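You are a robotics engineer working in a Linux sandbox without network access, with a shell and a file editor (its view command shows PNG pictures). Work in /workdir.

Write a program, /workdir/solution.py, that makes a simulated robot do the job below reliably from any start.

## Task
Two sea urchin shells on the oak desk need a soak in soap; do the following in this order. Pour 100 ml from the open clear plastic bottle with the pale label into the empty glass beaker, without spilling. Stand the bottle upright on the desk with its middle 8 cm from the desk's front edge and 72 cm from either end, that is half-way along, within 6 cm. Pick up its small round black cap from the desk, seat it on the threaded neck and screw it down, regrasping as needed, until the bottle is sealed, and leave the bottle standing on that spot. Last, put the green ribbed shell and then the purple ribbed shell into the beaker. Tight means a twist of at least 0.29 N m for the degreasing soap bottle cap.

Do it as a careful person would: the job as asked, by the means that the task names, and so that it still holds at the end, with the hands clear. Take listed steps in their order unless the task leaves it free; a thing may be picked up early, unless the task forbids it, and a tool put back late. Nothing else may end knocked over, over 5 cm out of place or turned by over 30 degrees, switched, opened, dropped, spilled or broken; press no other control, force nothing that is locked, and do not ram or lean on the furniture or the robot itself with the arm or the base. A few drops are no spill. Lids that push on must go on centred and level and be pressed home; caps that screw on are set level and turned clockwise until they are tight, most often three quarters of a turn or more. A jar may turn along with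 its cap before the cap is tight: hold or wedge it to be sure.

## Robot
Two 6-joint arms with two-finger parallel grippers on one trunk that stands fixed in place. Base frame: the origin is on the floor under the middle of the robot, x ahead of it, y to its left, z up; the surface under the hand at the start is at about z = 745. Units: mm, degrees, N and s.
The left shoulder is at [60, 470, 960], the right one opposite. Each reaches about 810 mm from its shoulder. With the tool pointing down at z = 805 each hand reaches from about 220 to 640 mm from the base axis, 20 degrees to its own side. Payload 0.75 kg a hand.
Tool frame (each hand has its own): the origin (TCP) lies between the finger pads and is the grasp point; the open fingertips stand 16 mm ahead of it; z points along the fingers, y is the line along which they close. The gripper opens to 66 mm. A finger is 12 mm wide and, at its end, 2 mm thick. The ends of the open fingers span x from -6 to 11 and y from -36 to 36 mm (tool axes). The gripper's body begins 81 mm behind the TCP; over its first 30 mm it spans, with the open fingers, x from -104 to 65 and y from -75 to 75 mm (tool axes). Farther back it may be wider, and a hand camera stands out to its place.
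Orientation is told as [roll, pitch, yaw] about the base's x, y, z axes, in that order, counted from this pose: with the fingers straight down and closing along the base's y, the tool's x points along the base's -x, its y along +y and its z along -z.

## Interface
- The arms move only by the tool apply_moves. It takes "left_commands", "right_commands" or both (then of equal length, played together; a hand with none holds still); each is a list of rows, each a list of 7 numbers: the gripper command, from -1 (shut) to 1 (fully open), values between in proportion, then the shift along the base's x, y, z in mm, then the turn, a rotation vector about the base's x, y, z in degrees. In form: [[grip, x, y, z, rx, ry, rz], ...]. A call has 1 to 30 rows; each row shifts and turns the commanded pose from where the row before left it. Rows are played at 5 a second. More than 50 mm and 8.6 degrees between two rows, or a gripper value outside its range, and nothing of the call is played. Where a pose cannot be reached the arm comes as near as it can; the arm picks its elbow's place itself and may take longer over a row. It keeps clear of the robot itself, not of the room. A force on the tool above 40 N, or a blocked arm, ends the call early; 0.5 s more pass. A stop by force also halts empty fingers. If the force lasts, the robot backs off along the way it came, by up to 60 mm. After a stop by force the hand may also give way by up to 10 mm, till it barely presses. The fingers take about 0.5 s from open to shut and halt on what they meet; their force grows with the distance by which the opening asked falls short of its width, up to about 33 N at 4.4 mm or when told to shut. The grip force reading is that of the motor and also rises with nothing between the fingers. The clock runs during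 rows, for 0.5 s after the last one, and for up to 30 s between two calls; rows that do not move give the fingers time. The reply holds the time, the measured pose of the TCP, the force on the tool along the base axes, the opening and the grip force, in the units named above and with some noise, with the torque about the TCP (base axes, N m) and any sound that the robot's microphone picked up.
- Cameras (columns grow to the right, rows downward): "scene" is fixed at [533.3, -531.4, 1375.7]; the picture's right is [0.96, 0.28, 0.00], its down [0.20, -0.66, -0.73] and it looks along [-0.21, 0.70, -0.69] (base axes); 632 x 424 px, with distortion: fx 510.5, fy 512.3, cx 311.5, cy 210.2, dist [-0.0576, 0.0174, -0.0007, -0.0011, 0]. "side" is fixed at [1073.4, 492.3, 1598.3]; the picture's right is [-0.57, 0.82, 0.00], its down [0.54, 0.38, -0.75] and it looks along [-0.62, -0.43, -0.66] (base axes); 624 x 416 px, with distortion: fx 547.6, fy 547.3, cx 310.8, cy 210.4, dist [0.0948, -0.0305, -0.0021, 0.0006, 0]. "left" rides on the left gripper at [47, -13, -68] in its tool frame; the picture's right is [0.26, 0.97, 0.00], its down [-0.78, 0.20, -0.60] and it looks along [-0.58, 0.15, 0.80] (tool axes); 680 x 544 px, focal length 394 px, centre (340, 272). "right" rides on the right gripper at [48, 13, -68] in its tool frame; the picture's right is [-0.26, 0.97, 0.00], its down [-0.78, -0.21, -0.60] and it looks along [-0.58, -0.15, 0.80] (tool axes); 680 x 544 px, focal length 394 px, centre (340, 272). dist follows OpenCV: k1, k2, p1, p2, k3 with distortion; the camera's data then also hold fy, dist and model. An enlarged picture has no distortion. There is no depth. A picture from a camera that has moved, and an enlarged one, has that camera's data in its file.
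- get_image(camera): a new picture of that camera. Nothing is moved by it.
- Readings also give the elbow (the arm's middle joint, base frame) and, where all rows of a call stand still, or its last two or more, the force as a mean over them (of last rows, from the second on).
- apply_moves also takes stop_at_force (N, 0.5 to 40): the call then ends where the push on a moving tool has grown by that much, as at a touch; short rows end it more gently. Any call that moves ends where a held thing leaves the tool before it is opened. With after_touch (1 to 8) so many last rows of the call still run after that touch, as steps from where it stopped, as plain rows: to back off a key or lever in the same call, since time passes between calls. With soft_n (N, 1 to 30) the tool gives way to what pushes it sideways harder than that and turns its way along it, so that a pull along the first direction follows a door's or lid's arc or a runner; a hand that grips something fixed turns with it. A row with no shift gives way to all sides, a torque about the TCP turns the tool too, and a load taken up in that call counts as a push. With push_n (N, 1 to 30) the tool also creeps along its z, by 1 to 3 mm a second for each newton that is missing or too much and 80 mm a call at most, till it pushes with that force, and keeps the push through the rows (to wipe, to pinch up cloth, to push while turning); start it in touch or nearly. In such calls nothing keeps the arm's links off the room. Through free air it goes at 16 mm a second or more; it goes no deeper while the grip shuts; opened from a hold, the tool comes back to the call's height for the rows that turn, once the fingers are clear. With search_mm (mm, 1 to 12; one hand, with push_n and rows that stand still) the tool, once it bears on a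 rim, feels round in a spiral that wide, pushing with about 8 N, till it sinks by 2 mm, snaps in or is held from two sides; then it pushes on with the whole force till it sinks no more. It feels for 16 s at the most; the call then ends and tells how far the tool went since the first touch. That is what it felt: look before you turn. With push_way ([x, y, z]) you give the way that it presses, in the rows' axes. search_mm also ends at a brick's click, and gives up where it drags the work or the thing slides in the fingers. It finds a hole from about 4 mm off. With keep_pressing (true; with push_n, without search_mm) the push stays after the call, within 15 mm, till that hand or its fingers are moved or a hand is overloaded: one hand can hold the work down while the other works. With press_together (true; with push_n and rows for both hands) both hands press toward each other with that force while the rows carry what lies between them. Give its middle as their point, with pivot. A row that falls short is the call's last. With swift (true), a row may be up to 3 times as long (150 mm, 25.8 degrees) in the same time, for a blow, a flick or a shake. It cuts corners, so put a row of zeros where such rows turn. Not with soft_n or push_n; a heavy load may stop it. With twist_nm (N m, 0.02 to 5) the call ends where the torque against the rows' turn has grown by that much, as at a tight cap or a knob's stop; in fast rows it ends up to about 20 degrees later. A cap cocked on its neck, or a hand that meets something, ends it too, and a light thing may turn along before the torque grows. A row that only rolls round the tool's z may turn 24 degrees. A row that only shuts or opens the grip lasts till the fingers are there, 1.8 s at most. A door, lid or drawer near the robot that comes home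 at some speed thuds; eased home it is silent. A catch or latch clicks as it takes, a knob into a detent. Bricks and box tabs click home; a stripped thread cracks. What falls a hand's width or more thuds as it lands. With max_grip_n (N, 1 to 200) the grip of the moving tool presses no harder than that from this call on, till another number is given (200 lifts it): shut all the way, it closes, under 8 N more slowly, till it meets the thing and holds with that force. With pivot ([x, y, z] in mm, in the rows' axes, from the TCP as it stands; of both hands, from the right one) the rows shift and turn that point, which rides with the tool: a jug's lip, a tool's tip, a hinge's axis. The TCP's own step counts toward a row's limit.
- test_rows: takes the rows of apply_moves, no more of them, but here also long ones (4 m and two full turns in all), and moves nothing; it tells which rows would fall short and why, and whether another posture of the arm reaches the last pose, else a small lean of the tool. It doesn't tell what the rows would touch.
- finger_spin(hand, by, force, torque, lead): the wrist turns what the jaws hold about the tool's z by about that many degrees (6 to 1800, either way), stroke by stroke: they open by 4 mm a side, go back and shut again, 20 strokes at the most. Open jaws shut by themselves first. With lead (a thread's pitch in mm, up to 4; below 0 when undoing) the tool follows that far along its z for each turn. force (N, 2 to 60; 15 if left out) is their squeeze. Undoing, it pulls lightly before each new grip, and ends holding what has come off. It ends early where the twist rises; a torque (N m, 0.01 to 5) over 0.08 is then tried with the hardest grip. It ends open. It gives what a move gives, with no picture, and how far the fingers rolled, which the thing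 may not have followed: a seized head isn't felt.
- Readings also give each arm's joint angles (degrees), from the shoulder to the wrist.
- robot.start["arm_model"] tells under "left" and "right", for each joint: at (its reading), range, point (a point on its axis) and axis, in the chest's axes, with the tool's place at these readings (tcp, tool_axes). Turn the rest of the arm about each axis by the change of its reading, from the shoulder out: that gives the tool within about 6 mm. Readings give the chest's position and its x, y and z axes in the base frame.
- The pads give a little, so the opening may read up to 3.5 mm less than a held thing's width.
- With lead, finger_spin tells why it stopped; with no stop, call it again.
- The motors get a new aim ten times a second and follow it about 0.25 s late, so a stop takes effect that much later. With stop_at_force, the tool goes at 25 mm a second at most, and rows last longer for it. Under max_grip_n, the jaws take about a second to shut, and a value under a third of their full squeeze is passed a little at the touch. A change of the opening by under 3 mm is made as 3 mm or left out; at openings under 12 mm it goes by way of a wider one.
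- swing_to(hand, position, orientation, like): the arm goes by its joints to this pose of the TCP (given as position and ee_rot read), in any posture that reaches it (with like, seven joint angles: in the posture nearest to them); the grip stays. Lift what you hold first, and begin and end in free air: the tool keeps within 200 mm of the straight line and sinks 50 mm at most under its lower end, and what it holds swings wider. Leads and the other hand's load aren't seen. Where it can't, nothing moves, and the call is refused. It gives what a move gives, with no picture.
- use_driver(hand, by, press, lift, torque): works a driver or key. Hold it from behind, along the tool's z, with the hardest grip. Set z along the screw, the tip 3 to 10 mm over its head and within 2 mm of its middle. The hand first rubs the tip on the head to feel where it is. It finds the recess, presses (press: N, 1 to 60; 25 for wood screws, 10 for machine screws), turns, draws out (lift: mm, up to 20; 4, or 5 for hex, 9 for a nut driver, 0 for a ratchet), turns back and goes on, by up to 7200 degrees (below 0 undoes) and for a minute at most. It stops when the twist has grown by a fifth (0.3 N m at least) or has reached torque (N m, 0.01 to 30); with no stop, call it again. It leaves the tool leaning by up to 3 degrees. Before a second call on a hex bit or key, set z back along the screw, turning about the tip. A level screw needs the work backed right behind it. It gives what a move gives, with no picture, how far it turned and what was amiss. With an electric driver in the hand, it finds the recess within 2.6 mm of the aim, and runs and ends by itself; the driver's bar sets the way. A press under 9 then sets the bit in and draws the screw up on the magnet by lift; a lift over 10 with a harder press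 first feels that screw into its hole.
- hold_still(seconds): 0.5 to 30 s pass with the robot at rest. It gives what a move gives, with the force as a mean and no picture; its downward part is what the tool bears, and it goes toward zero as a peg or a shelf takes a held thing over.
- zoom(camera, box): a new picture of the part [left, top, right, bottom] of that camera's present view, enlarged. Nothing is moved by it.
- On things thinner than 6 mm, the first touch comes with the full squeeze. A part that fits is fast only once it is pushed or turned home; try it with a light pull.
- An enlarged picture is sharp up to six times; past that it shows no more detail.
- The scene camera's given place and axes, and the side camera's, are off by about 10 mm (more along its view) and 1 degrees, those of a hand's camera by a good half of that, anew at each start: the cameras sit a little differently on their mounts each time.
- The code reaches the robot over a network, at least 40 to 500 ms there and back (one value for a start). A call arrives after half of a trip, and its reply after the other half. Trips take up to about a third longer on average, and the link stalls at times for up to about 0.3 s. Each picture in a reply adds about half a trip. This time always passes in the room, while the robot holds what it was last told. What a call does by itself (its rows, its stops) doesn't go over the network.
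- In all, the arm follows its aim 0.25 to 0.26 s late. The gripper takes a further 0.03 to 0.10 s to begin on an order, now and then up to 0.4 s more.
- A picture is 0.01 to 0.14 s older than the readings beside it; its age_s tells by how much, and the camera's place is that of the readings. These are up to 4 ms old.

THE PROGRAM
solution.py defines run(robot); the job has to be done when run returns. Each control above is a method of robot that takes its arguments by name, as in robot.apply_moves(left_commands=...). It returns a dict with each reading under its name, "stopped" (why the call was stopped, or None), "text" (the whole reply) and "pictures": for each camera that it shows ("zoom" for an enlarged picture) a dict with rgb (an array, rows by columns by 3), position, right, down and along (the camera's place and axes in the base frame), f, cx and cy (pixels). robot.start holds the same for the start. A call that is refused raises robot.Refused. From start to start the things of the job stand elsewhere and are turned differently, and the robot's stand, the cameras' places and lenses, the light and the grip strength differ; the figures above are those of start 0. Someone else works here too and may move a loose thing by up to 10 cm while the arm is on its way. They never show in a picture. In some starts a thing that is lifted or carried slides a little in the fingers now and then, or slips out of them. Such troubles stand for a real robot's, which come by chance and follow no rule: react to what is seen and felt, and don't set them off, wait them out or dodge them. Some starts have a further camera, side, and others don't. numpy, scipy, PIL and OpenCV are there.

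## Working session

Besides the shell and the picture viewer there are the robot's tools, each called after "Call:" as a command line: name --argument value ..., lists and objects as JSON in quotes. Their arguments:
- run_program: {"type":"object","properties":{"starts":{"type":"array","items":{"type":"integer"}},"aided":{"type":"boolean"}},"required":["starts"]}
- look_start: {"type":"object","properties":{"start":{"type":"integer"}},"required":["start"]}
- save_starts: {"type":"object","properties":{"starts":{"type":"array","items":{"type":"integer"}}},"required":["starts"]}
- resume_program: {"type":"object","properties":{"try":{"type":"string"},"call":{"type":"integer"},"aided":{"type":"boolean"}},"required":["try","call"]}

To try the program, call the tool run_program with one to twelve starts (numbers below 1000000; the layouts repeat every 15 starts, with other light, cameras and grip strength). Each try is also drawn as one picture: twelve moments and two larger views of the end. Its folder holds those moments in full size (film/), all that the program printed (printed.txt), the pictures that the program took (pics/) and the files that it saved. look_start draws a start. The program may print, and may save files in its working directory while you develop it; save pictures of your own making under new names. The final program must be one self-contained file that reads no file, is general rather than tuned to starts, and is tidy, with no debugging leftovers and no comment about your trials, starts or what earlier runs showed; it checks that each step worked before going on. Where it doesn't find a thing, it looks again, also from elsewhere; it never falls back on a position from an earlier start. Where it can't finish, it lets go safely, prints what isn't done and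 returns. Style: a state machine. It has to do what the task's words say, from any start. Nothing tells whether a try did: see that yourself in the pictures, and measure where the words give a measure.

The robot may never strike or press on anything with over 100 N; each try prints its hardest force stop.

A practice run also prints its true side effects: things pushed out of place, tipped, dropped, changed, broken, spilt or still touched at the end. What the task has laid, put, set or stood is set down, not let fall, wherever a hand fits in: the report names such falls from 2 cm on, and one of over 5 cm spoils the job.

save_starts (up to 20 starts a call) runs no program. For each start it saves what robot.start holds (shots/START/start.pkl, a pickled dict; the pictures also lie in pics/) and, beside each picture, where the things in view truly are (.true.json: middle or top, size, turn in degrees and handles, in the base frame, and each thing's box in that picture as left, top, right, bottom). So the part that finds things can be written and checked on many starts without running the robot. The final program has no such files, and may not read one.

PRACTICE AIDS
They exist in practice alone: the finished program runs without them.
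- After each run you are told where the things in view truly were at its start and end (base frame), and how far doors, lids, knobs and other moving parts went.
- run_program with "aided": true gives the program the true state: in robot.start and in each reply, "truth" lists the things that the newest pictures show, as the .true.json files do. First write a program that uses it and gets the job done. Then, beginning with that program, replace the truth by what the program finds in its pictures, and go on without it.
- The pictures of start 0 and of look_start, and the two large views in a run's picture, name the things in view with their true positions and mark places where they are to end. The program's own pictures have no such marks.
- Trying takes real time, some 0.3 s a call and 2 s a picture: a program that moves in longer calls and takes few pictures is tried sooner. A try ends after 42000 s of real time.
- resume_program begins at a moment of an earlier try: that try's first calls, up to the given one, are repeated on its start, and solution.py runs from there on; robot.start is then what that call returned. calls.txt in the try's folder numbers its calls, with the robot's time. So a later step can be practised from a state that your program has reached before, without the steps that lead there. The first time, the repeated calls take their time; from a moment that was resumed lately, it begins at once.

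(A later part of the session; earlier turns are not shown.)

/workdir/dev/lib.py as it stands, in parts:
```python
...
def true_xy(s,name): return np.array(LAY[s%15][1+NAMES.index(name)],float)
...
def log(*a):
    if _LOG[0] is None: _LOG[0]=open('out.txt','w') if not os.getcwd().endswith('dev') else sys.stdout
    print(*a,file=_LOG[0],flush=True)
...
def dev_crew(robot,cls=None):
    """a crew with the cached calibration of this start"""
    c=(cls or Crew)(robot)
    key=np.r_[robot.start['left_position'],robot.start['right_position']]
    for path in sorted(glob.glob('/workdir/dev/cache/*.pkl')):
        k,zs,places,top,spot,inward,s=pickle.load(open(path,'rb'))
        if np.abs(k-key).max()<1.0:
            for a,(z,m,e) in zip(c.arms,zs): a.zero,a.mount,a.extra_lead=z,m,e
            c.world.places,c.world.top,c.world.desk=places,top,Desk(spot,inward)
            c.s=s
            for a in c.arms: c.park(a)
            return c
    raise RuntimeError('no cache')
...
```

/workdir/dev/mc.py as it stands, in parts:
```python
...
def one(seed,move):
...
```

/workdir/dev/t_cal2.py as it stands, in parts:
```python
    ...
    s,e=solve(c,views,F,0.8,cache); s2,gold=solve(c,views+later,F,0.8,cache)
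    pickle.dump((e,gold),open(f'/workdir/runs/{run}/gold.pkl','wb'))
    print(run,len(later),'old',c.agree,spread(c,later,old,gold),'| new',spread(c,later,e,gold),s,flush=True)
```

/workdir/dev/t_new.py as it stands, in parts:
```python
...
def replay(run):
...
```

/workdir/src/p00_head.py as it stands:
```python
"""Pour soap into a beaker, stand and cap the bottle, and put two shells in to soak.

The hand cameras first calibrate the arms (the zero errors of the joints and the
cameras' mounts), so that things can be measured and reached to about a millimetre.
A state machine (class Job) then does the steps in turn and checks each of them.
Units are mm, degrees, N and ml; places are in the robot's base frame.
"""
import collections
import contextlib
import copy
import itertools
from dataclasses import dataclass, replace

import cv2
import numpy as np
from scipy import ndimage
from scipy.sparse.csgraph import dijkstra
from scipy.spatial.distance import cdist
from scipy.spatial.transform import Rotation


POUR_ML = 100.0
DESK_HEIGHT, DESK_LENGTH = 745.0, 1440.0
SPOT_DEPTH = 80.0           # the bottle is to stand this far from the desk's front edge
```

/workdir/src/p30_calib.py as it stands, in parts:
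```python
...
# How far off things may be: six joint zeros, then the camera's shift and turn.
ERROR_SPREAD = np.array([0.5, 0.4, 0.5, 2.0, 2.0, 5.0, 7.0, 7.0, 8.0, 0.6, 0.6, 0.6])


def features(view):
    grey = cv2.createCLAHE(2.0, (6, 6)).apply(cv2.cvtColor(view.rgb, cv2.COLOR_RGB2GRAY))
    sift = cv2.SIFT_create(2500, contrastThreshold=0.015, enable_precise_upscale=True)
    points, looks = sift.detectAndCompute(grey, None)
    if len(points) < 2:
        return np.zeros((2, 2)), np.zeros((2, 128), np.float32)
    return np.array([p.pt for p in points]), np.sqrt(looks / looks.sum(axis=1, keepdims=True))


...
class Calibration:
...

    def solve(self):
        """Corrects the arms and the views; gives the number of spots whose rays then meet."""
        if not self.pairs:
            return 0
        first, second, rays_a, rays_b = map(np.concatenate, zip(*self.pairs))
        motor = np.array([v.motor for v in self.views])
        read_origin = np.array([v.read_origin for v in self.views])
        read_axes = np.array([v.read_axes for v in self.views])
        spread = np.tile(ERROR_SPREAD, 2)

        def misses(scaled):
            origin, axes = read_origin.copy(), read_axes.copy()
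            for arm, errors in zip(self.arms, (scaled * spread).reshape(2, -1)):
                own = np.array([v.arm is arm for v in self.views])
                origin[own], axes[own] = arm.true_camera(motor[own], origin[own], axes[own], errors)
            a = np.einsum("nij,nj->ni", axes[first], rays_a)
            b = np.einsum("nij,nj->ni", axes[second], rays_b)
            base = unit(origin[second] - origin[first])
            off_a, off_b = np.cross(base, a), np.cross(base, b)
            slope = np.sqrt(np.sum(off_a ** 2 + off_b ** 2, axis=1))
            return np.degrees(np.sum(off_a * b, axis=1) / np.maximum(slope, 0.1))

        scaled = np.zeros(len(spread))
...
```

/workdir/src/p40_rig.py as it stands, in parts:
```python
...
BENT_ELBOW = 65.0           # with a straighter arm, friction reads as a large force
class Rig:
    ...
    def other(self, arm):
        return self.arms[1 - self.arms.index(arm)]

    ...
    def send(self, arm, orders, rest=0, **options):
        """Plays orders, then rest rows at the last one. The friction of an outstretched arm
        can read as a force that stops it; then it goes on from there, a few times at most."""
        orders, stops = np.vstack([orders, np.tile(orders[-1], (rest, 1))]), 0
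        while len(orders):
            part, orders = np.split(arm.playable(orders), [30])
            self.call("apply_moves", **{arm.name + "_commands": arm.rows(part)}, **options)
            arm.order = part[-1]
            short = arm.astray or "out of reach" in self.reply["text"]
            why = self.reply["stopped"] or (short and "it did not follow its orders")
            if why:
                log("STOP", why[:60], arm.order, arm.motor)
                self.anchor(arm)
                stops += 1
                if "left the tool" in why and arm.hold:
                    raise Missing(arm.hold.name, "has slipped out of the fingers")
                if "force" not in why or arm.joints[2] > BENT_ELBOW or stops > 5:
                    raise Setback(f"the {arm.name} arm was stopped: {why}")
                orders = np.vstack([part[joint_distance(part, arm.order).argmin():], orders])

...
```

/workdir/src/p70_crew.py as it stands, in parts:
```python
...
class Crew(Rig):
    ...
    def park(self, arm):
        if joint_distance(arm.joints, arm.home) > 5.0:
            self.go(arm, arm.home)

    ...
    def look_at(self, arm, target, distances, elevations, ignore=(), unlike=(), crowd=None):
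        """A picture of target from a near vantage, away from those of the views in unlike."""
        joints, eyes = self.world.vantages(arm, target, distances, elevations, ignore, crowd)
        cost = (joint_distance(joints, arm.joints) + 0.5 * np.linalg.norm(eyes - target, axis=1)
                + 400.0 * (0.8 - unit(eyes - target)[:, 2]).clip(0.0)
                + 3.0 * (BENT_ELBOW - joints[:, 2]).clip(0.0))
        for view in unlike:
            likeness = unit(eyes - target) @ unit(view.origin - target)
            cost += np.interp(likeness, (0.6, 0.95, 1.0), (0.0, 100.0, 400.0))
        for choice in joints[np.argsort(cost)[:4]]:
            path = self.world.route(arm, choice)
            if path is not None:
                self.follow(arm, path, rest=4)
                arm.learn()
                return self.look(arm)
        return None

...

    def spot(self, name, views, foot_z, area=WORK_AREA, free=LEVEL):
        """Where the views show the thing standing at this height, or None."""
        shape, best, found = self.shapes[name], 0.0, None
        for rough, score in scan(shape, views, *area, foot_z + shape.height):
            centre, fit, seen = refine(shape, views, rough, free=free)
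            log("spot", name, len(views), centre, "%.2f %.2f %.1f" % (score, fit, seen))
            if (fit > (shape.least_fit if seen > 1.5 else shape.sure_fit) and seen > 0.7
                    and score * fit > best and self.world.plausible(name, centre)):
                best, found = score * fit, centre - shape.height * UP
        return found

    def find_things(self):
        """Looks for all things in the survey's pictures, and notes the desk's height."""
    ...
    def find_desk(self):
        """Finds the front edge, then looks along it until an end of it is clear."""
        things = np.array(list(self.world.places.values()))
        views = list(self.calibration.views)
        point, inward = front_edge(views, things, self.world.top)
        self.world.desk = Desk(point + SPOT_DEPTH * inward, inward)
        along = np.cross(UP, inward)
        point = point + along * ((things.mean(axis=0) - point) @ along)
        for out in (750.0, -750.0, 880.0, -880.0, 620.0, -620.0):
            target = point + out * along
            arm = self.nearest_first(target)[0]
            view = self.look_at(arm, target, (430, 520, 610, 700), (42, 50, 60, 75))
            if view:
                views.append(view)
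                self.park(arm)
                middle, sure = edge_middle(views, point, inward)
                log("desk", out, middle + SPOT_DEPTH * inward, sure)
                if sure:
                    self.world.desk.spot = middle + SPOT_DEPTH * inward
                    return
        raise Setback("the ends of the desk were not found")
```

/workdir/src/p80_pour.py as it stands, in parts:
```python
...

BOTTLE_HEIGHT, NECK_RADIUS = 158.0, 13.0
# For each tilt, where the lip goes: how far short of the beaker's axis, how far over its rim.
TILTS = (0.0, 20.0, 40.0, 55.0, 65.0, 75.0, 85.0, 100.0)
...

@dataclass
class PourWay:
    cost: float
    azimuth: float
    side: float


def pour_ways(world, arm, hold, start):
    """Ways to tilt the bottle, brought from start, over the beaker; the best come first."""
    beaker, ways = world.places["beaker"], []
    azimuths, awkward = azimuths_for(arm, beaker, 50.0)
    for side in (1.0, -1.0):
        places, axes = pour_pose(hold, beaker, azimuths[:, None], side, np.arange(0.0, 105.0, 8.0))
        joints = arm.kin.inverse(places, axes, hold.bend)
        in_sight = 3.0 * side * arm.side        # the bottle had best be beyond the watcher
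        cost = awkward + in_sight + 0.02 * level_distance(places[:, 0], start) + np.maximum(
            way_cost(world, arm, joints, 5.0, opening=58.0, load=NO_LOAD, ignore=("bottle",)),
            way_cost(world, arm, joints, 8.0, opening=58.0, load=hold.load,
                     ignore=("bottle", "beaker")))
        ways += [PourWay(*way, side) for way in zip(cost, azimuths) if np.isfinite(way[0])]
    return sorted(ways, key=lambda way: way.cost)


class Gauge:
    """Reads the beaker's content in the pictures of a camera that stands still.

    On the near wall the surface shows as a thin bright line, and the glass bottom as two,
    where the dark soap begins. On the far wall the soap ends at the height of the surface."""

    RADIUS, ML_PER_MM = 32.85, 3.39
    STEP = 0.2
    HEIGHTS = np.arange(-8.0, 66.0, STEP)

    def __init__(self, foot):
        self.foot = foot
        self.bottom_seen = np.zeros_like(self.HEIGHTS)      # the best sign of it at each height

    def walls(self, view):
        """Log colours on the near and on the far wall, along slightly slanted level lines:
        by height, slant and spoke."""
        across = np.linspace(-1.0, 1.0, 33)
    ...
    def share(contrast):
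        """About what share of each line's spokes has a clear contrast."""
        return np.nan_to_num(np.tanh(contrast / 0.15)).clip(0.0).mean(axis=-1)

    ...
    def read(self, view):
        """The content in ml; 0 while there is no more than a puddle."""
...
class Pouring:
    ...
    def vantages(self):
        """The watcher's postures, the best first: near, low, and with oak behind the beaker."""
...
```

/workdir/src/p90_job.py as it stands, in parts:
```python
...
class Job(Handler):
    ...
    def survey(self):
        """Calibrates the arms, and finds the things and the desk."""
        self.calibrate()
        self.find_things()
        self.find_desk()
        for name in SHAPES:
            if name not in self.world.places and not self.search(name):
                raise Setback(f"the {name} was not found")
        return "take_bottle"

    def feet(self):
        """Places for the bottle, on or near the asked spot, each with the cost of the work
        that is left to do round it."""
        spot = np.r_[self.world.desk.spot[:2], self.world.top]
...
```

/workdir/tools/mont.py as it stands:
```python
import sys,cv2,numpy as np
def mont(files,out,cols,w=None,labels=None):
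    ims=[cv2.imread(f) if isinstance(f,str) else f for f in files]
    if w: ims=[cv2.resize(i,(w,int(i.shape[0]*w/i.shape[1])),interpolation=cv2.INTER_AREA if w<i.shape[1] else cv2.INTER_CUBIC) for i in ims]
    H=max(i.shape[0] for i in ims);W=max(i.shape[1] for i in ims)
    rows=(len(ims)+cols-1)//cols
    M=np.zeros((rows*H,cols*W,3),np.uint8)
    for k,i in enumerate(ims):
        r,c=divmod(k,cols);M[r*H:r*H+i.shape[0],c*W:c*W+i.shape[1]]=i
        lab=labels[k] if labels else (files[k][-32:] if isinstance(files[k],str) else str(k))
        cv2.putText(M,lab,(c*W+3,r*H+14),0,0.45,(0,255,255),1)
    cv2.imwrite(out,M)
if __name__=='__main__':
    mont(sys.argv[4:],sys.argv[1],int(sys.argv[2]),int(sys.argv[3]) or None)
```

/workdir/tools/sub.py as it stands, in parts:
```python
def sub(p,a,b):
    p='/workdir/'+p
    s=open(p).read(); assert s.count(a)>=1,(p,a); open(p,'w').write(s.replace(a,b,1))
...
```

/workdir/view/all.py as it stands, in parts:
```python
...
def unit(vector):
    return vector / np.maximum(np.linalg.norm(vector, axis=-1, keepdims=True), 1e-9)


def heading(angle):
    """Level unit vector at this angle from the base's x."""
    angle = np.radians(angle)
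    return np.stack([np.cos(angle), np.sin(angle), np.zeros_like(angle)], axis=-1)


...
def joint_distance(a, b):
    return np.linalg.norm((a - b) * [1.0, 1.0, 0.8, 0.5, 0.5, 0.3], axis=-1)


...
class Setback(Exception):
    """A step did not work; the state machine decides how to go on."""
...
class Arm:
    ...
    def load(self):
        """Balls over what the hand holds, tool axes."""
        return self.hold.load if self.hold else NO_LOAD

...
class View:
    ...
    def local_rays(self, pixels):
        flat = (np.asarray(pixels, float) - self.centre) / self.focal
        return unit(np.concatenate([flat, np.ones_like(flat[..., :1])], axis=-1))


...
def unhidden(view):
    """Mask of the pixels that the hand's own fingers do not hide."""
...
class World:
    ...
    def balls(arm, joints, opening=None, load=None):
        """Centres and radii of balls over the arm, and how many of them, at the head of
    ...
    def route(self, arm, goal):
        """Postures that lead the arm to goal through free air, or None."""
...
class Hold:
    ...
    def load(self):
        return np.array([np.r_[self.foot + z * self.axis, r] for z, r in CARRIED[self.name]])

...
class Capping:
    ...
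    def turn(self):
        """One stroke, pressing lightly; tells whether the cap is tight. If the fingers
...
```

View /workdir/view/m.png

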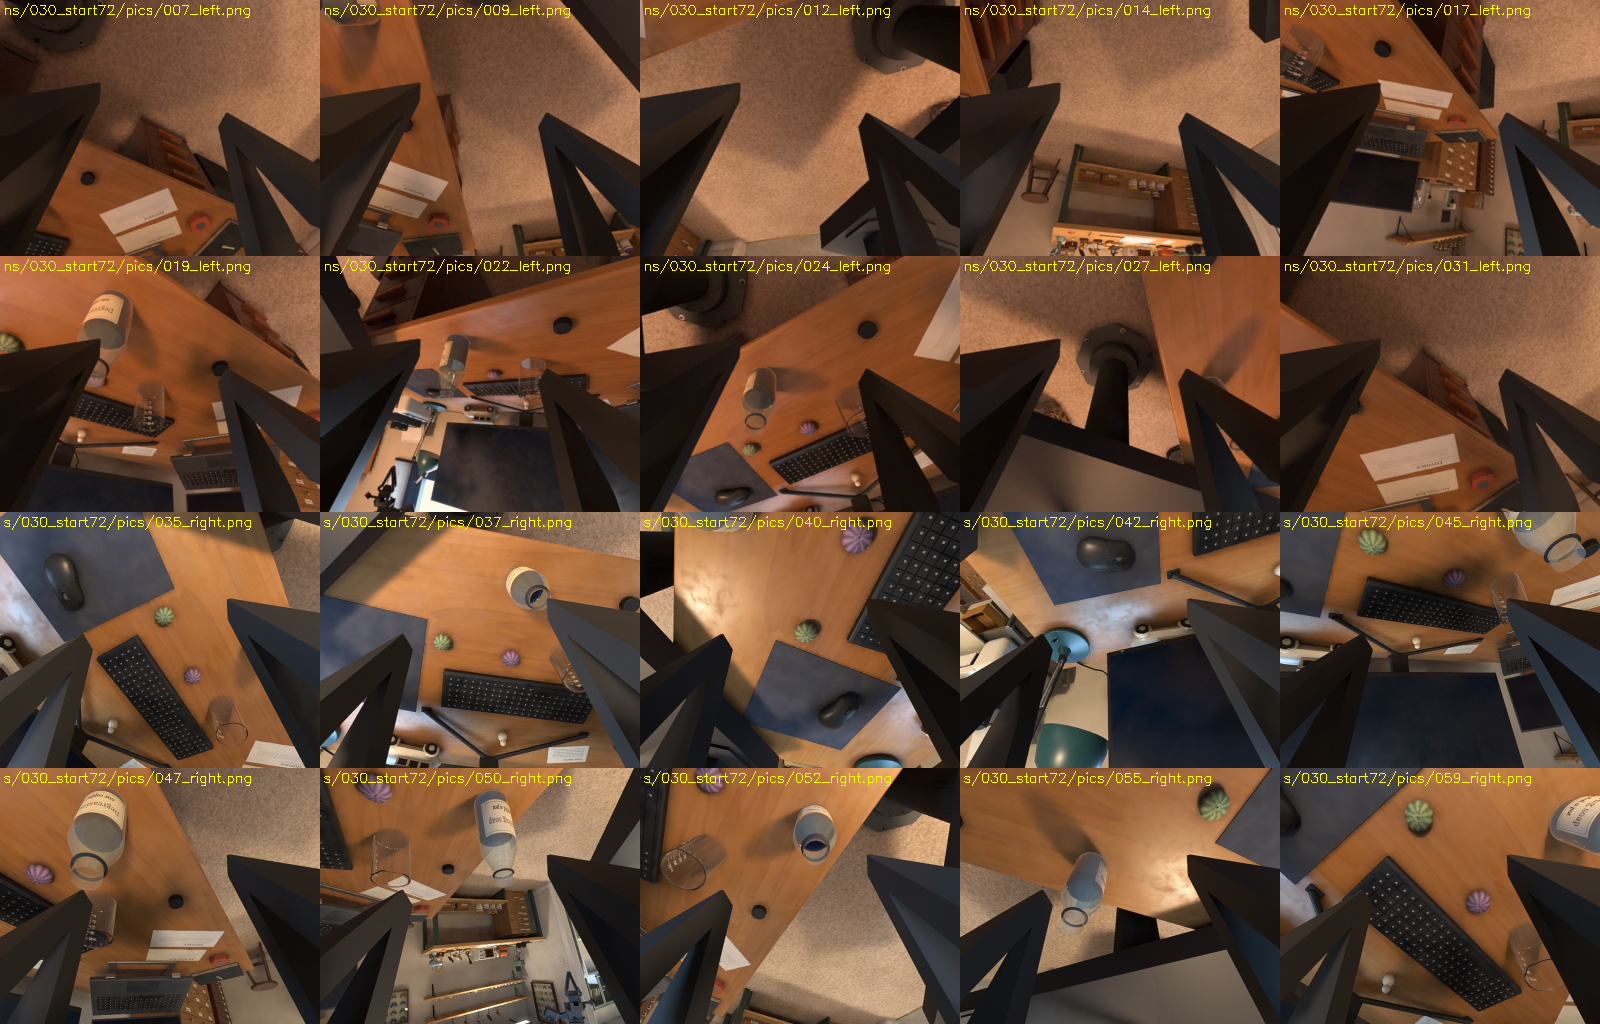

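```bash
cd /workdir; cat > /tmp/e.py <<'EOF'
from sub import *
s=open('src/p30_calib.py').read()
a,b=s.index('def features(view):'),s.index('    def solve(self):')
s=s[:a]+'''@dataclass
class Spots:
    """Distinct spots of a view."""
    view: View
    middles: np.ndarray     # rays, in the camera's axes
    rims: np.ndarray        # rays that tell each spot's size and turn
    looks: np.ndarray

    @classmethod
    def of(cls, view):
        grey = cv2.createCLAHE(2.0, (6, 6)).apply(cv2.cvtColor(view.rgb, cv2.COLOR_RGB2GRAY))
        grey = cv2.GaussianBlur(grey, (0, 0), 0.8)
        sift = cv2.SIFT_create(contrastThreshold=0.015, enable_precise_upscale=True)
        found = sorted(sift.detect(grey, unhidden(view).astype(np.uint8)),
                       key=lambda spot: -spot.response * min(spot.size, 6.0))   # grain comes last
        if not found:
            return None
        found, looks = sift.compute(grey, found[:1500])
        middles = np.array([spot.pt for spot in found])
        rims = middles + [spot.size * heading(spot.angle)[:2] for spot in found]
        return cls(view, view.local_rays(middles), view.local_rays(rims), unit(np.sqrt(looks)))

    def __getitem__(self, some):
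        return Spots(self.view, self.middles[some], self.rims[some], self.looks[some])

    @property
    def rays(self):
        return self.middles @ self.view.axes.T

    @property
    def spokes(self):
        return (self.rims - self.middles) @ self.view.axes.T


def ray_misses(a, b, base):
    """By how many degrees the rays a and b, from two places along base, fail to meet."""
    off_a, off_b = np.cross(base, a), np.cross(base, b)
    slope = np.sqrt(np.sum(off_a ** 2 + off_b ** 2, axis=1))
    return np.degrees(np.sum(off_a * b, axis=1) / np.maximum(slope, 0.1))


def may_be_same(one, other):
    """Whether each pair of spots has rays that about meet ahead, and agrees in size and turn."""
    base, middle = unit(other.view.origin - one.view.origin), unit(one.rays + other.rays)
    sizes = [np.linalg.norm(spots.spokes, axis=1)
             / np.linalg.norm(np.cross(base, spots.rays), axis=1) for spots in (one, other)]
    turns = [unit(np.cross(middle, spots.spokes)) for spots in (one, other)]
    on_hand = np.linalg.norm(one.middles - other.middles, axis=1) < 0.01
    return ((np.abs(ray_misses(one.rays, other.rays, base)) < 9.0)
            & ((one.rays - other.rays) @ base > -0.1) & ~on_hand
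            & (np.abs(np.log(sizes[0] / sizes[1])) < 0.5)
            & (np.sum(turns[0] * turns[1], axis=1) > 0.85))


def matched_rays(one, other, most=40):
    """Camera rays of the spots that two views seem to share."""
    likeness = one.looks @ other.looks.T
    index, best = np.arange(len(likeness)), likeness.argmax(axis=1)
    first = likeness[index, best]
    mutual = likeness.max(axis=0)[best] == first
    likeness[index, best] = -1.0
    doubt = (1.0 - first) / (1.0 + 1e-6 - likeness.max(axis=1))
    good = np.flatnonzero(mutual & (doubt < 0.8) & may_be_same(one, other[best]))
    good = good[np.argsort(doubt[good])]
    # Spread the chosen matches over the picture: one from each cell first.
    cells = (one.middles[good, :2] // 0.12) @ [1, 100]
    rank = [np.sum(cells[:k] == cell) for k, cell in enumerate(cells)]
    chosen = good[np.argsort(rank, kind="stable")[:most]]
    return one.middles[chosen], other.middles[best[chosen]]


class Calibration:
    """Finds both arms' errors from the spots that pictures of the hand cameras share:
    with the right errors, the two rays to each spot meet."""

    def __init__(self, arms):
        self.arms = arms
        self.spots, self.pairs = [], []

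    @property
    def views(self):
        return [spots.view for spots in self.spots]

    def add(self, view):
        new = Spots.of(view)
        if new is not None:
            for k, old in enumerate(self.spots):
                if np.linalg.norm(old.view.origin - view.origin) > 20.0:
                    self.pairs += [(k, len(self.spots), *rays)
                                   for rays in zip(*matched_rays(old, new))]
            self.spots.append(new)

'''+s[b:]
open('src/p30_calib.py','w').write(s)
sub('src/p30_calib.py','map(np.concatenate, zip(*self.pairs))','map(np.array, zip(*self.pairs))')
sub('src/p30_calib.py','''            a = np.einsum("nij,nj->ni", axes[first], rays_a)
            b = np.einsum("nij,nj->ni", axes[second], rays_b)
            base = unit(origin[second] - origin[first])
            off_a, off_b = np.cross(base, a), np.cross(base, b)
            slope = np.sqrt(np.sum(off_a ** 2 + off_b ** 2, axis=1))
            return np.degrees(np.sum(off_a * b, axis=1) / np.maximum(slope, 0.1))
''','''            return ray_misses(np.einsum("nij,nj->ni", axes[first], rays_a),
                              np.einsum("nij,nj->ni", axes[second], rays_b),
                              unit(origin[second] - origin[first]))
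''')
sub('src/p30_calib.py','[0.5, 0.4, 0.5, 2.0, 2.0, 5.0, 7.0, 7.0, 8.0, 0.6, 0.6, 0.6]','[0.8, 0.4, 0.5, 2.0, 2.0, 5.0, 7.0, 7.0, 8.0, 0.6, 0.6, 0.6]')
sub('src/p70_crew.py','''    def spot(self, name, views''','''    def recalibrate(self):
        """Adds pictures of the things' part of the desk to the calibration, each from the
        posture, well over the things, that is least like those used so far."""
        target = np.mean(list(self.world.places.values()), axis=0)
        for arm in self.arms:
            joints, _ = self.world.vantages(arm, target, (280, 340, 400, 460), (35, 45, 60, 75))
            centres, radii, _ = self.world.balls(arm, joints)
            height = (centres[..., 2] - radii).min(axis=1) - self.world.top
            joints = joints[(height > BOTTLE_HEIGHT + 25.0) & (joints[:, 2] > BENT_ELBOW)]
            used = [view.motor for view in self.calibration.views if view.arm is arm]
            for _ in joints[:6]:
                used.append(joints[joint_distance(joints[:, None], used).min(axis=1).argmax()])
                view = self.look_from(arm, used[-1:])
                if view:
                    self.calibration.add(view)
            self.park(arm)
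        self.calibration.solve()

    def spot(self, name, views''')
sub('src/p70_crew.py','''        for choice in joints[np.argsort(cost)[:4]]:
            path = self.world.route(arm, choice)
''','''        return self.look_from(arm, joints[np.argsort(cost)[:4]])

    def look_from(self, arm, postures):
        """A picture from the first of these postures that the arm can get to, or None."""
        for joints in postures:
            path = self.world.route(arm, joints)
''')
sub('src/p70_crew.py','views = list(self.calibration.views)','views = self.calibration.views')
sub('src/p90_job.py','''                raise Setback(f"the {name} was not found")
        return "take_bottle"
''','''                raise Setback(f"the {name} was not found")
        self.recalibrate()
        self.find_things()
        log("errors", *[np.r_[a.zero, a.mount] for a in self.arms])
        return "take_bottle"
''')
sub('src/p90_job.py','''        self.find_things()
        self.find_desk()
''','''        log("errors", *[np.r_[a.zero, a.mount] for a in self.arms])
        self.find_things()
        self.find_desk()
''')
sub('src/p80_pour.py','BOTTLE_HEIGHT, NECK_RADIUS = 158.0, 13.0\n','')
sub('src/p00_head.py','SPOT_DEPTH =','BOTTLE_HEIGHT, NECK_RADIUS = 158.0, 13.0\nSPOT_DEPTH =')
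sub('src/p40_rig.py','log("STOP", why[:60], arm.order, arm.motor)','log("STOP", why[:60], arm.order, arm.motor, [l for l in self.reply["text"].splitlines() if "reach" in l])')
EOF
PYTHONPATH=tools python /tmp/e.py; cd dev; cat > /tmp/t4.py <<'EOF'
import sys; sys.path.insert(0,'/workdir/dev')
from t_new import *
import time
lib.log=lambda *a:None
for run in sys.argv[1:]:
    if os.path.exists(f'/workdir/runs/{run}/recal.pkl'): os.remove(f'/workdir/runs/{run}/recal.pkl')
    t=time.time(); c,V=replay(run); t=time.time()-t; s=int(run[-2:]); c.find_things()
    e=np.array([np.r_[a.zero,a.mount] for a in c.arms]); g=pickle.load(open(f'/workdir/runs/{run}/gold.pkl','rb'))[1]
    d=np.array([c.world.places[n]-np.r_[true_xy(s,n),745] for n in c.world.places])
    print(run,c.agree,'%.0fs'%t,len(d),d.mean(0),d.std(0),np.abs(e-g)[:,6:9].max(1))
EOF
OMP_NUM_THREADS=1 python /tmp/t4.py 032_start{73,75,77,79,81,83} > /tmp/a.txt & OMP_NUM_THREADS=1 python /tmp/t4.py 032_start{74,76,78,80,82,84}; wait; cat /tmp/a.txt; cat mc.py | sed -n 15,100p | cut -c1-200
```

```text
        for a in s.arms:
            a.zero=r.normal(0,1,6)*ERROR_SPREAD[:6]*.9; a.mount=r.normal(0,1,6)*ERROR_SPREAD[6:]*.8
            a.motor=a.home-a.zero; a.order=a.motor.copy()
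        sh=np.r_[r.normal(0,5,2),0.]; w=s.world; w.top=745+r.normal(0,2)
        s.true={n:np.r_[true_xy(s.lay,n),w.top]+sh for n in NAMES[1:]}
        w.places={n:p.copy() for n,p in s.true.items()}
        w.desk=Desk(np.r_[true_xy(s.lay,'goal'),w.top]+sh+np.r_[r.normal(0,4,2),0],heading(LAY[s.lay][0]+90.))
        s.mover=r.choice(NAMES[1:]) if r.random()<move else None; s.moved=None
        s.slide=r.choice(['bottle','cap']) if r.random()<.3*move else None
        s.reply={'t':0,'stopped':None,'left_gripper_force':0,'right_gripper_force':0}; s.events=[]; s.state=None; s.worst=(99,None); s.twist=0; s.swings=0; s.faults=0
    def checkpoint(s,state): s.state=state; s.events.append(state)
    def keep(s,*a): pass
    def ring(s,*a): pass
    def tr(s,*a): return ''
    def pause(s,t): pass
    def call(s,*a,**k): pass
    def look(s,arm): return V(arm)
    def zoom(s,v,p): return v
    def send(s,arm,orders,rest=0,**o):
        orders=arm.playable(orders)
        if np.isnan(orders).any(): raise RuntimeError('nan order')
        if np.abs(np.r_[arm.order[4],orders[:,4]]).min()<5 and len(orders)>1 and np.ptp(orders,axis=0).max()>3: s.events.append('LIMP')
        lo,hi=arm.kin.limits.T
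        if (orders<lo-1).any() or (orders>hi+1).any(): s.events.append('LIMIT%s'%np.flatnonzero(((orders<lo-1)|(orders>hi+1)).any(0)))
        if s.rng.random()<FAULT and s.faults<3:
            s.faults+=1; s.move(arm,orders[:s.rng.integers(1,len(orders)+1)]); s.events.append('F:'+s.state)
            if arm.hold and s.rng.random()<.4 and not (s.pouring and s.pouring.tilt):
                s.events.append('F:slip'); raise Missing(arm.hold.name,'has slipped out of the fingers')
            raise Setback('injected')
        s.move(arm,orders)
    def move(s,arm,orders):
        q=orders+arm.zero; w=s.world
        ign=[n for n in w.places if n=='bottle' and (s.holder is not None or 'bottle' in s.state) or n in s.state.replace('shell','green shell purple shell') or n=='beaker' and s.state in('drop_shell'
        c,r,tips=w.balls(arm,q); g=w.gaps(c,r,ign,w.crowd(arm) if s.state not in('seat_cap','screw_cap','free_bottle') or not arm.hold else None).min()
        if g<s.worst[0]: s.worst=(round(float(g),1),s.state)
        arm.order=orders[-1]; arm.motor=orders[-1].copy(); s.reply['t']+=.2*len(orders)+.6
        if s.state=='screw_cap' and arm.width<40: s.twist+=len(orders); a=arm.pose[1][:,2]; arm.moment=a*a[2]*(.6 if s.twist>56 else 0)
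        if arm.hold and s.state in("take_bottle","take_cap","take_shell","drop_shell","stand_bottle","pass_shell",'aim_bottle','seat_cap','pour'):
            under=w.top-(arm.hold.point(arm.pose)[2])
            if under>0: arm.motor=arm.solve(arm.pose[0]+under*UP,arm.pose[1])-arm.zero
    def feel_down(s,arm): pass
    def anchor(s,arm): pass
    def swing(s,arm,order): s.swings+=1; s.move(arm,np.linspace(arm.order,order,5))
    def set_grip(s,arm,opening,force=0): arm.width=opening
    def squeeze(s,arm,name,force=None): arm.width={'bottle':54,'cap':32.5}.get(name,40.)
    def let_go(s,arm):
        if arm.hold: s.true[arm.hold.name]=np.r_[arm.hold.point(arm.pose)[:2],s.world.top]
        super().let_go(arm)
    def spot(s,name,views,z,area=None,free=None):
        if name not in s.world.places:
            if s.slide=='bottle': s.slide=None; s.events.append('slide'); return None if len(views)>9 else s.carrier.hold.point(s.carrier.pose)+[15,0,0]
            return s.carrier.hold.point(s.carrier.pose)
        return s.true[name].copy()
    def confirm(s,name,views,free=None,foot=None):
        if name==s.mover:
            s.mover=None; w=s.world
            for _ in range(100):
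                p=s.true[name]+heading(s.rng.uniform(0,360))*s.rng.uniform(30,100)
                if 45<w.desk.depth(p)<270 and p[0]>260 and all(level_distance(p,f)>SOLIDS[n][0][0]+SOLIDS[name][0][0]+25 for n,f in w.places.items() if n!=name):
                    s.moved=(name,(p-s.true[name]).round()[:2].tolist()); s.true[name]=p; raise Missing(name)
        return s.true[name].copy()
    def shift_in_hand(s,arm,view):
        if s.slide==arm.hold.name and s.rng.random()<.6: s.slide=None; s.events.append('slide'); return np.array([6.,0,0])
        return np.zeros(3)
class G:
    backdrop=100
    def __init__(s,*a): pass
    def read(s,v): return 100.
    RADIUS=32.85
def fill(s): s.swing(98.); s.content=100
lib.Gauge=G; Pouring.fill=fill; Pouring.picture=lambda s:None; lib.log=lambda *a:None
lib.refine=lambda sh,v,c,*a,**k:(c,1.,1.); lib.shows_afloat=lambda *a:True
Arm.lead=lambda s,m,w:np.zeros(6); Fake.kept={'gend':None}
def _cih(view,pose,hold): return hold.point(pose,8.)+pose[1]@CUR[0].shift_in_hand(CUR[0].carrier,view)*1.5,0
lib.cap_in_hand=_cih; Outline.hide=lambda *a:None; Outline.fit=lambda s,v,c,a,r:(c,.8); CUR=[None]
Capping.wall_brightness=lambda s,v: 1.0*(s.height<0 and s.crew.rng.random()<float(os.environ.get('MISS',0)))
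lib.wall_stripes=lambda *a:1; lib.have_shifted=lambda a,b: CUR[0].rng.random()<float(os.environ.get("SLID",0))
def one(seed,move):
    f=CUR[0]=Fake(seed,move); t=time.time(); out=io.StringIO()
    try:
        with contextlib.redirect_stdout(out): f.run('take_bottle')
    except Exception: out.write(traceback.format_exc()[-700:])
    lines=[l for l in out.getvalue().splitlines() if not l.startswith('Poured') and 'no longer' not in l and 'has slid' not in l and 'is done' not in l and 'Not done' not in l and 'been moved' not in 
    lines=[f'{n}x {l}' for l,n in collections.Counter(lines).items()]
    odd=[e for e in set(f.events) if e[0] in 'LF' or e in('slide','pass_shell')]
    return f,'%d L%d %s t%.0f cpu%.0f sw%d worst %s %s %s %s'%(seed,seed%15,'ok' if not f.to_do else 'FAIL',f.reply['t'],time.time()-t,f.swings,f.worst,f.moved or '',odd or '',' | '.join(lines))Traceback (most recent call last):
  File "/tmp/t4.py", line 7, in <module>
    t=time.time(); c,V=replay(run); t=time.time()-t; s=int(run[-2:]); c.find_things()
                       ~~~~~~^^^^^
  File "/workdir/dev/t_new.py", line 28, in replay
    c.calibration.views=list(V.values())[:20]
    ^^^^^^^^^^^^^^^^^^^
AttributeError: property 'views' of 'Calibration' object has no setter
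Traceback (most recent call last):
  File "/tmp/t4.py", line 7, in <module>
    t=time.time(); c,V=replay(run); t=time.time()-t; s=int(run[-2:]); c.find_things()
                       ~~~~~~^^^^^
  File "/workdir/dev/t_new.py", line 28, in replay
    c.calibration.views=list(V.values())[:20]
    ^^^^^^^^^^^^^^^^^^^
AttributeError: property 'views' of 'Calibration' object has no setter
```

```bash
cd /workdir && ls && wc -l src/*.py && cat dev/t_new.py && cat /tmp/t4.py && cat dev/lib.py
```

```text
dev
pics
runs
shots
solution.py
src
start0
tools
view
    25 src/p00_head.py
   163 src/p10_geom.py
   176 src/p20_arm.py
   133 src/p30_calib.py
   130 src/p40_rig.py
   268 src/p50_sight.py
   205 src/p60_world.py
   205 src/p70_crew.py
   139 src/p75_hold.py
   171 src/p78_handle.py
   252 src/p80_pour.py
   227 src/p85_cap.py
    83 src/p88_shell.py
   298 src/p90_job.py
  2475 total
"""replay of runs without checkpoints"""
from lib import *
import lib,json,types
def replay(run):
    path=f'/workdir/runs/{run}'; s=int(run.split('start')[1])
    st=pickle.load(open(f'/workdir/shots/{s%15}/start.pkl','rb'))
    c=Job(types.SimpleNamespace(start=st)); V={}
    for arm in c.arms:
        j=st['pictures'][arm.name]; p0,A0=arm.kin.forward(arm.motor)
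        R=A0.T@np.column_stack([j['right'],j['down'],j['along']]); arm.Ro=R,A0.T@(j['position']-p0)
    last=None
    for f in sorted(glob.glob(path+'/pics/*.json')):
        n,kind=os.path.basename(f)[:-5].split('_'); n=int(n)
        if n==0 or kind not in('left','right','zoom'): continue
        j=json.load(open(f)); j['rgb']=cv2.imread(f[:-4]+'png')[...,::-1]
        arm=c.arms[kind=='right'] if kind!='zoom' else min(c.arms,key=lambda a:np.linalg.norm(getattr(a,'eye',0)-np.array(j['position'])))
        arm.eye=np.array(j['position']); R,o=arm.Ro
        A=Rotation.from_matrix(np.column_stack([j['right'],j['down'],j['along']])@R.T).as_matrix(); p=j['position']-A@o
        qs=[arm.kin.inverse(p,A,b) for b in(1.,-1.)]
        arm.motor,arm.width=(qs[0] if n<59 else min(qs,key=lambda q:abs(q[3]))),66.; V[n]=View(j,arm)
    cp=path+'/recal.pkl'
    if not os.path.exists(cp):
        for v in list(V.values())[:20]: c.calibration.add(v)
        k=c.calibration.solve(); pickle.dump((k,[(a.zero,a.mount) for a in c.arms]),open(cp,'wb'))
    c.agree,zs=pickle.load(open(cp,'rb'))
    for a,z in zip(c.arms,zs): a.zero,a.mount=z
    for v in V.values(): v.place()
    c.calibration.views=list(V.values())[:20]
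    return c,V
if __name__=='__main__':
    c,V=replay('032_start73'); print(c.agree,[(a.zero,a.mount) for a in c.arms]); c.find_things()
    top=c.world.top; c.world.places.pop('bottle')
    for n in (216,221,237,241): f=c.spot('bottle',[V[n]],top,around(np.array([323.,159]),60))
    f=c.spot('bottle',[V[221]],top,around(np.array([323.,159]),60)); c.world.places['bottle']=f
    for a in (([V[227]],V[227].axes.T[:2]),([V[221],V[227]],np.eye(3))):
        try: c.confirm('bottle',*a)
        except Missing: print('missing')
    print(refine(SHAPES['bottle'],[V[227]],f+142*UP,free=V[227].axes.T[:2],spans=(10,3,1)))
    print(refine(SHAPES['bottle'],[V[221],V[227]],f+142*UP,free=np.eye(3),spans=(10,3,1)))
    c,V=replay('032_start74'); print(c.agree); c.find_things(); top=c.world.top; c.world.places={}
    for n,m in((113,108),(116,108),(123,108),(262,258),(267,258),(273,258),(344,335),(349,335),(355,335),(424,415)):
        a=c.arms[0]; h=POURING_HOLDS[m==335]; foot=h.point(a.kin.forward(V[m].motor+a.zero)); print(n,foot.round(),end=' ')
        c.spot('bottle',[V[n]],foot[2],around(foot,15))
import sys; sys.path.insert(0,'/workdir/dev')
from t_new import *
import time
lib.log=lambda *a:None
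for run in sys.argv[1:]:
    if os.path.exists(f'/workdir/runs/{run}/recal.pkl'): os.remove(f'/workdir/runs/{run}/recal.pkl')
    t=time.time(); c,V=replay(run); t=time.time()-t; s=int(run[-2:]); c.find_things()
    e=np.array([np.r_[a.zero,a.mount] for a in c.arms]); g=pickle.load(open(f'/workdir/runs/{run}/gold.pkl','rb'))[1]
    d=np.array([c.world.places[n]-np.r_[true_xy(s,n),745] for n in c.world.places])
    print(run,c.agree,'%.0fs'%t,len(d),d.mean(0),d.std(0),np.abs(e-g)[:,6:9].max(1))
import glob,pickle,sys,os
exec(compile(''.join(open(f).read() for f in sorted(glob.glob('/workdir/src/p*.py'))),'/workdir/view/all.py','exec'))
open('/workdir/view/all.py','w').write(''.join(open(f).read() for f in sorted(glob.glob('/workdir/src/p*.py'))))
np.set_printoptions(suppress=True,linewidth=200,precision=2)

import warnings; warnings.simplefilter('ignore')
sys.path.insert(0,'/workdir/tools')
from mont import mont
LAY={0:(-135,(488,92),(459,-39),(625,99),(566,170),(450,-164),(523,-81)),1:(-90,(380,210),(397,89),(510,349),(380,320),(506,-53),(555,114)),2:(-135,(488,92),(430,-4),(547,20),(566,170),(349,-168),(503,-81)),3:(-90,(330,210),(419,256),(510,262),(330,320),(444,22),(445,124)),4:(-90,(380,160),(449,250),(534,135),(380,270),(458,-26),(425,85)),5:(-90,(380,160),(373,69),(525,296),(380,270),(463,88),(518,150)),6:(-135,(488,21),(439,-120),(601,-107),(566,99),(438,-282),(522,-185)),7:(-90,(380,210),(393,246),(525,279),(380,320),(475,21),(554,42)),8:(-90,(380,160),(431,148),(541,299),(380,270),(528,-48),(463,44)),9:(-90,(430,160),(496,107),(587,247),(430,270),(471,0),(546,-20)),10:(-90,(330,210),(390,48),(433,253),(330,320),(487,0),(428,143)),11:(-135,(382,-85),(427,-188),(521,-63),(460,-7),(337,-248),(418,-291)),12:(-135,(488,21),(392,-66),(606,-68),(566,99),(405,-285),(535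,-176)),13:(-90,(330,160),(384,169),(501,187),(330,270),(433,-16),(511,99)),14:(-90,(330,210),(323,75),(461,258),(330,320),(420,58),(497,110))}
NAMES=['goal','bottle','beaker','cap','green shell','purple shell']
def true_xy(s,name): return np.array(LAY[s%15][1+NAMES.index(name)],float)
def load_cal(s):
    arms,V,*_=pickle.load(open(f'/workdir/runs/006_start{s}/cal.pkl','rb'))
    for v in V: v.place()
    return arms,V
def fake_world(s):
    st=pickle.load(open(f'/workdir/shots/{s%15}/start.pkl','rb'))
    arms=[Arm(n,st) for n in ('left','right')]
    for a in arms: a.motor=a.home.copy()
    w=World(arms)
    w.places={n:np.r_[true_xy(s,n),745.] for n in NAMES[1:]}
    w.desk=Desk(np.r_[true_xy(s,'goal'),745.],heading(LAY[s%15][0]+90.))
    return arms,w
_LOG=[None]
def log(*a):
    if _LOG[0] is None: _LOG[0]=open('out.txt','w') if not os.getcwd().endswith('dev') else sys.stdout
    print(*a,file=_LOG[0],flush=True)
def load_run(path):
    key,arms,world,views,pairs,cov=pickle.load(open(path,'rb'))
    for v in views: v.tones=None
    return arms,world,views
def dev_crew(robot,cls=None):
    """a crew with the cached calibration of this start"""
    c=(cls or Crew)(robot)
    key=np.r_[robot.start['left_position'],robot.start['right_position']]
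    for path in sorted(glob.glob('/workdir/dev/cache/*.pkl')):
        k,zs,places,top,spot,inward,s=pickle.load(open(path,'rb'))
        if np.abs(k-key).max()<1.0:
            for a,(z,m,e) in zip(c.arms,zs): a.zero,a.mount,a.extra_lead=z,m,e
            c.world.places,c.world.top,c.world.desk=places,top,Desk(spot,inward)
            c.s=s
            for a in c.arms: c.park(a)
            return c
    raise RuntimeError('no cache')
def save(name,view):
    rgb=view.rgb if hasattr(view,'rgb') else view
    cv2.imwrite(name,rgb[...,::-1])
def truth(reply,*words):
    return [(t['name'],t.get('centre'),{k:v for k,v in t.items() if k not in('name','centre','size','box','yaw','foot_top_z')}) for t in reply.get('truth',[]) if any(w in t['name'] for w in words)]
def _keep(self,name,view):
    self.__dict__.setdefault('kept',{})[name]=view; view.tones=None
    save(name+'.png',view); pickle.dump(self.kept,open('kept.pkl','wb'))
def _tr(self,word):
    if 'truth' not in self.robot.start: return ''
    out={}
    for cam in ('scene','left'):
        for t in self.robot.get_image(camera=cam).get('truth',[]):
            if word in t['name']: out[tuple(t['centre'])]={k:v for k,v in t.items() if k not in('name','centre','size','box','foot_top_z')}
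        if out: break
    return out
Crew.keep=_keep; Crew.tr=_tr
class Counting:
    def __init__(s,r,n=0): s._r=r; s.count=n
    def __getattr__(s,k):
        v=getattr(s._r,k)
        if k in('start','Refused'): return v
        def f(**a):
            s.count+=1; r=v(**a)
            if r.get('sound') or 'ound' in r.get('text','').replace('around',''): log('SOUND',s.count,r['text'][-160:].replace('\n',' '))
            return r
        return f
def _checkpoint(self,state):
    self.pause(0.5)
    log('##',state,'call',self.robot.count,'t %.0f'%self.reply['t'])
    r,k,cal=self.robot,self.__dict__.pop('kept',{}),self.calibration; self.robot=None; self.calibration=None
    pickle.dump((self,state,r.count),open('cp_%.2f.pkl'%self.reply['t'],'wb')); self.robot,self.kept,self.calibration=r,k,cal
def _ring(self,tag,arm):
    t=self.tr('soap bottle'); c=arm.hold.point(arm.pose,79.)
    if t:
        k=min(t,key=lambda k:np.linalg.norm(c-k)); ax=arm.pose[1]@arm.hold.axis
        log('truth',tag,np.array(k)-c,'tilt',t[k]['tilt'],'vs %.0f'%np.degrees(np.arccos(ax[2])),'w',arm.width)
    v=self.look(arm); self.keep('own'+tag,v); self.kept['hold'+tag]=(copy.copy(arm.hold),arm.pose)
Job.checkpoint=_checkpoint; Crew.ring=_ring
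def _keep(self,name,view):
    self.__dict__.setdefault('kept',{})[name]=view; view.tones=None
Crew.keep=_keep
def dev_run(robot,cached=True,state='take_bottle',prep=None):
    import traceback
    c=None
    try:
        if robot.start['t']>0:
            path=sorted(glob.glob('/workdir/runs/*/cp_%.2f.pkl'%robot.start['t']))[-1]
            c,state,n=pickle.load(open(path,'rb')); c.robot=Counting(robot,n)
        else:
            try: assert cached; c=dev_crew(Counting(robot),Job)
            except (RuntimeError,AssertionError): c=Job(Counting(robot)); state='survey'
        if prep: state=prep(c) or state
        c.run(state)
        if 'truth' not in robot.start: pass
    except Exception: log(traceback.format_exc()[-900:]); print('EXC')
    K={k:v for k,v in getattr(c,'kept',{}).items() if not (k[0]=='g' and k[1:].isdigit())}
    for v in K.values():
        if hasattr(v,'tones'): v.tones=None
    pickle.dump(K,open('kept.pkl','wb')); log('END')
```

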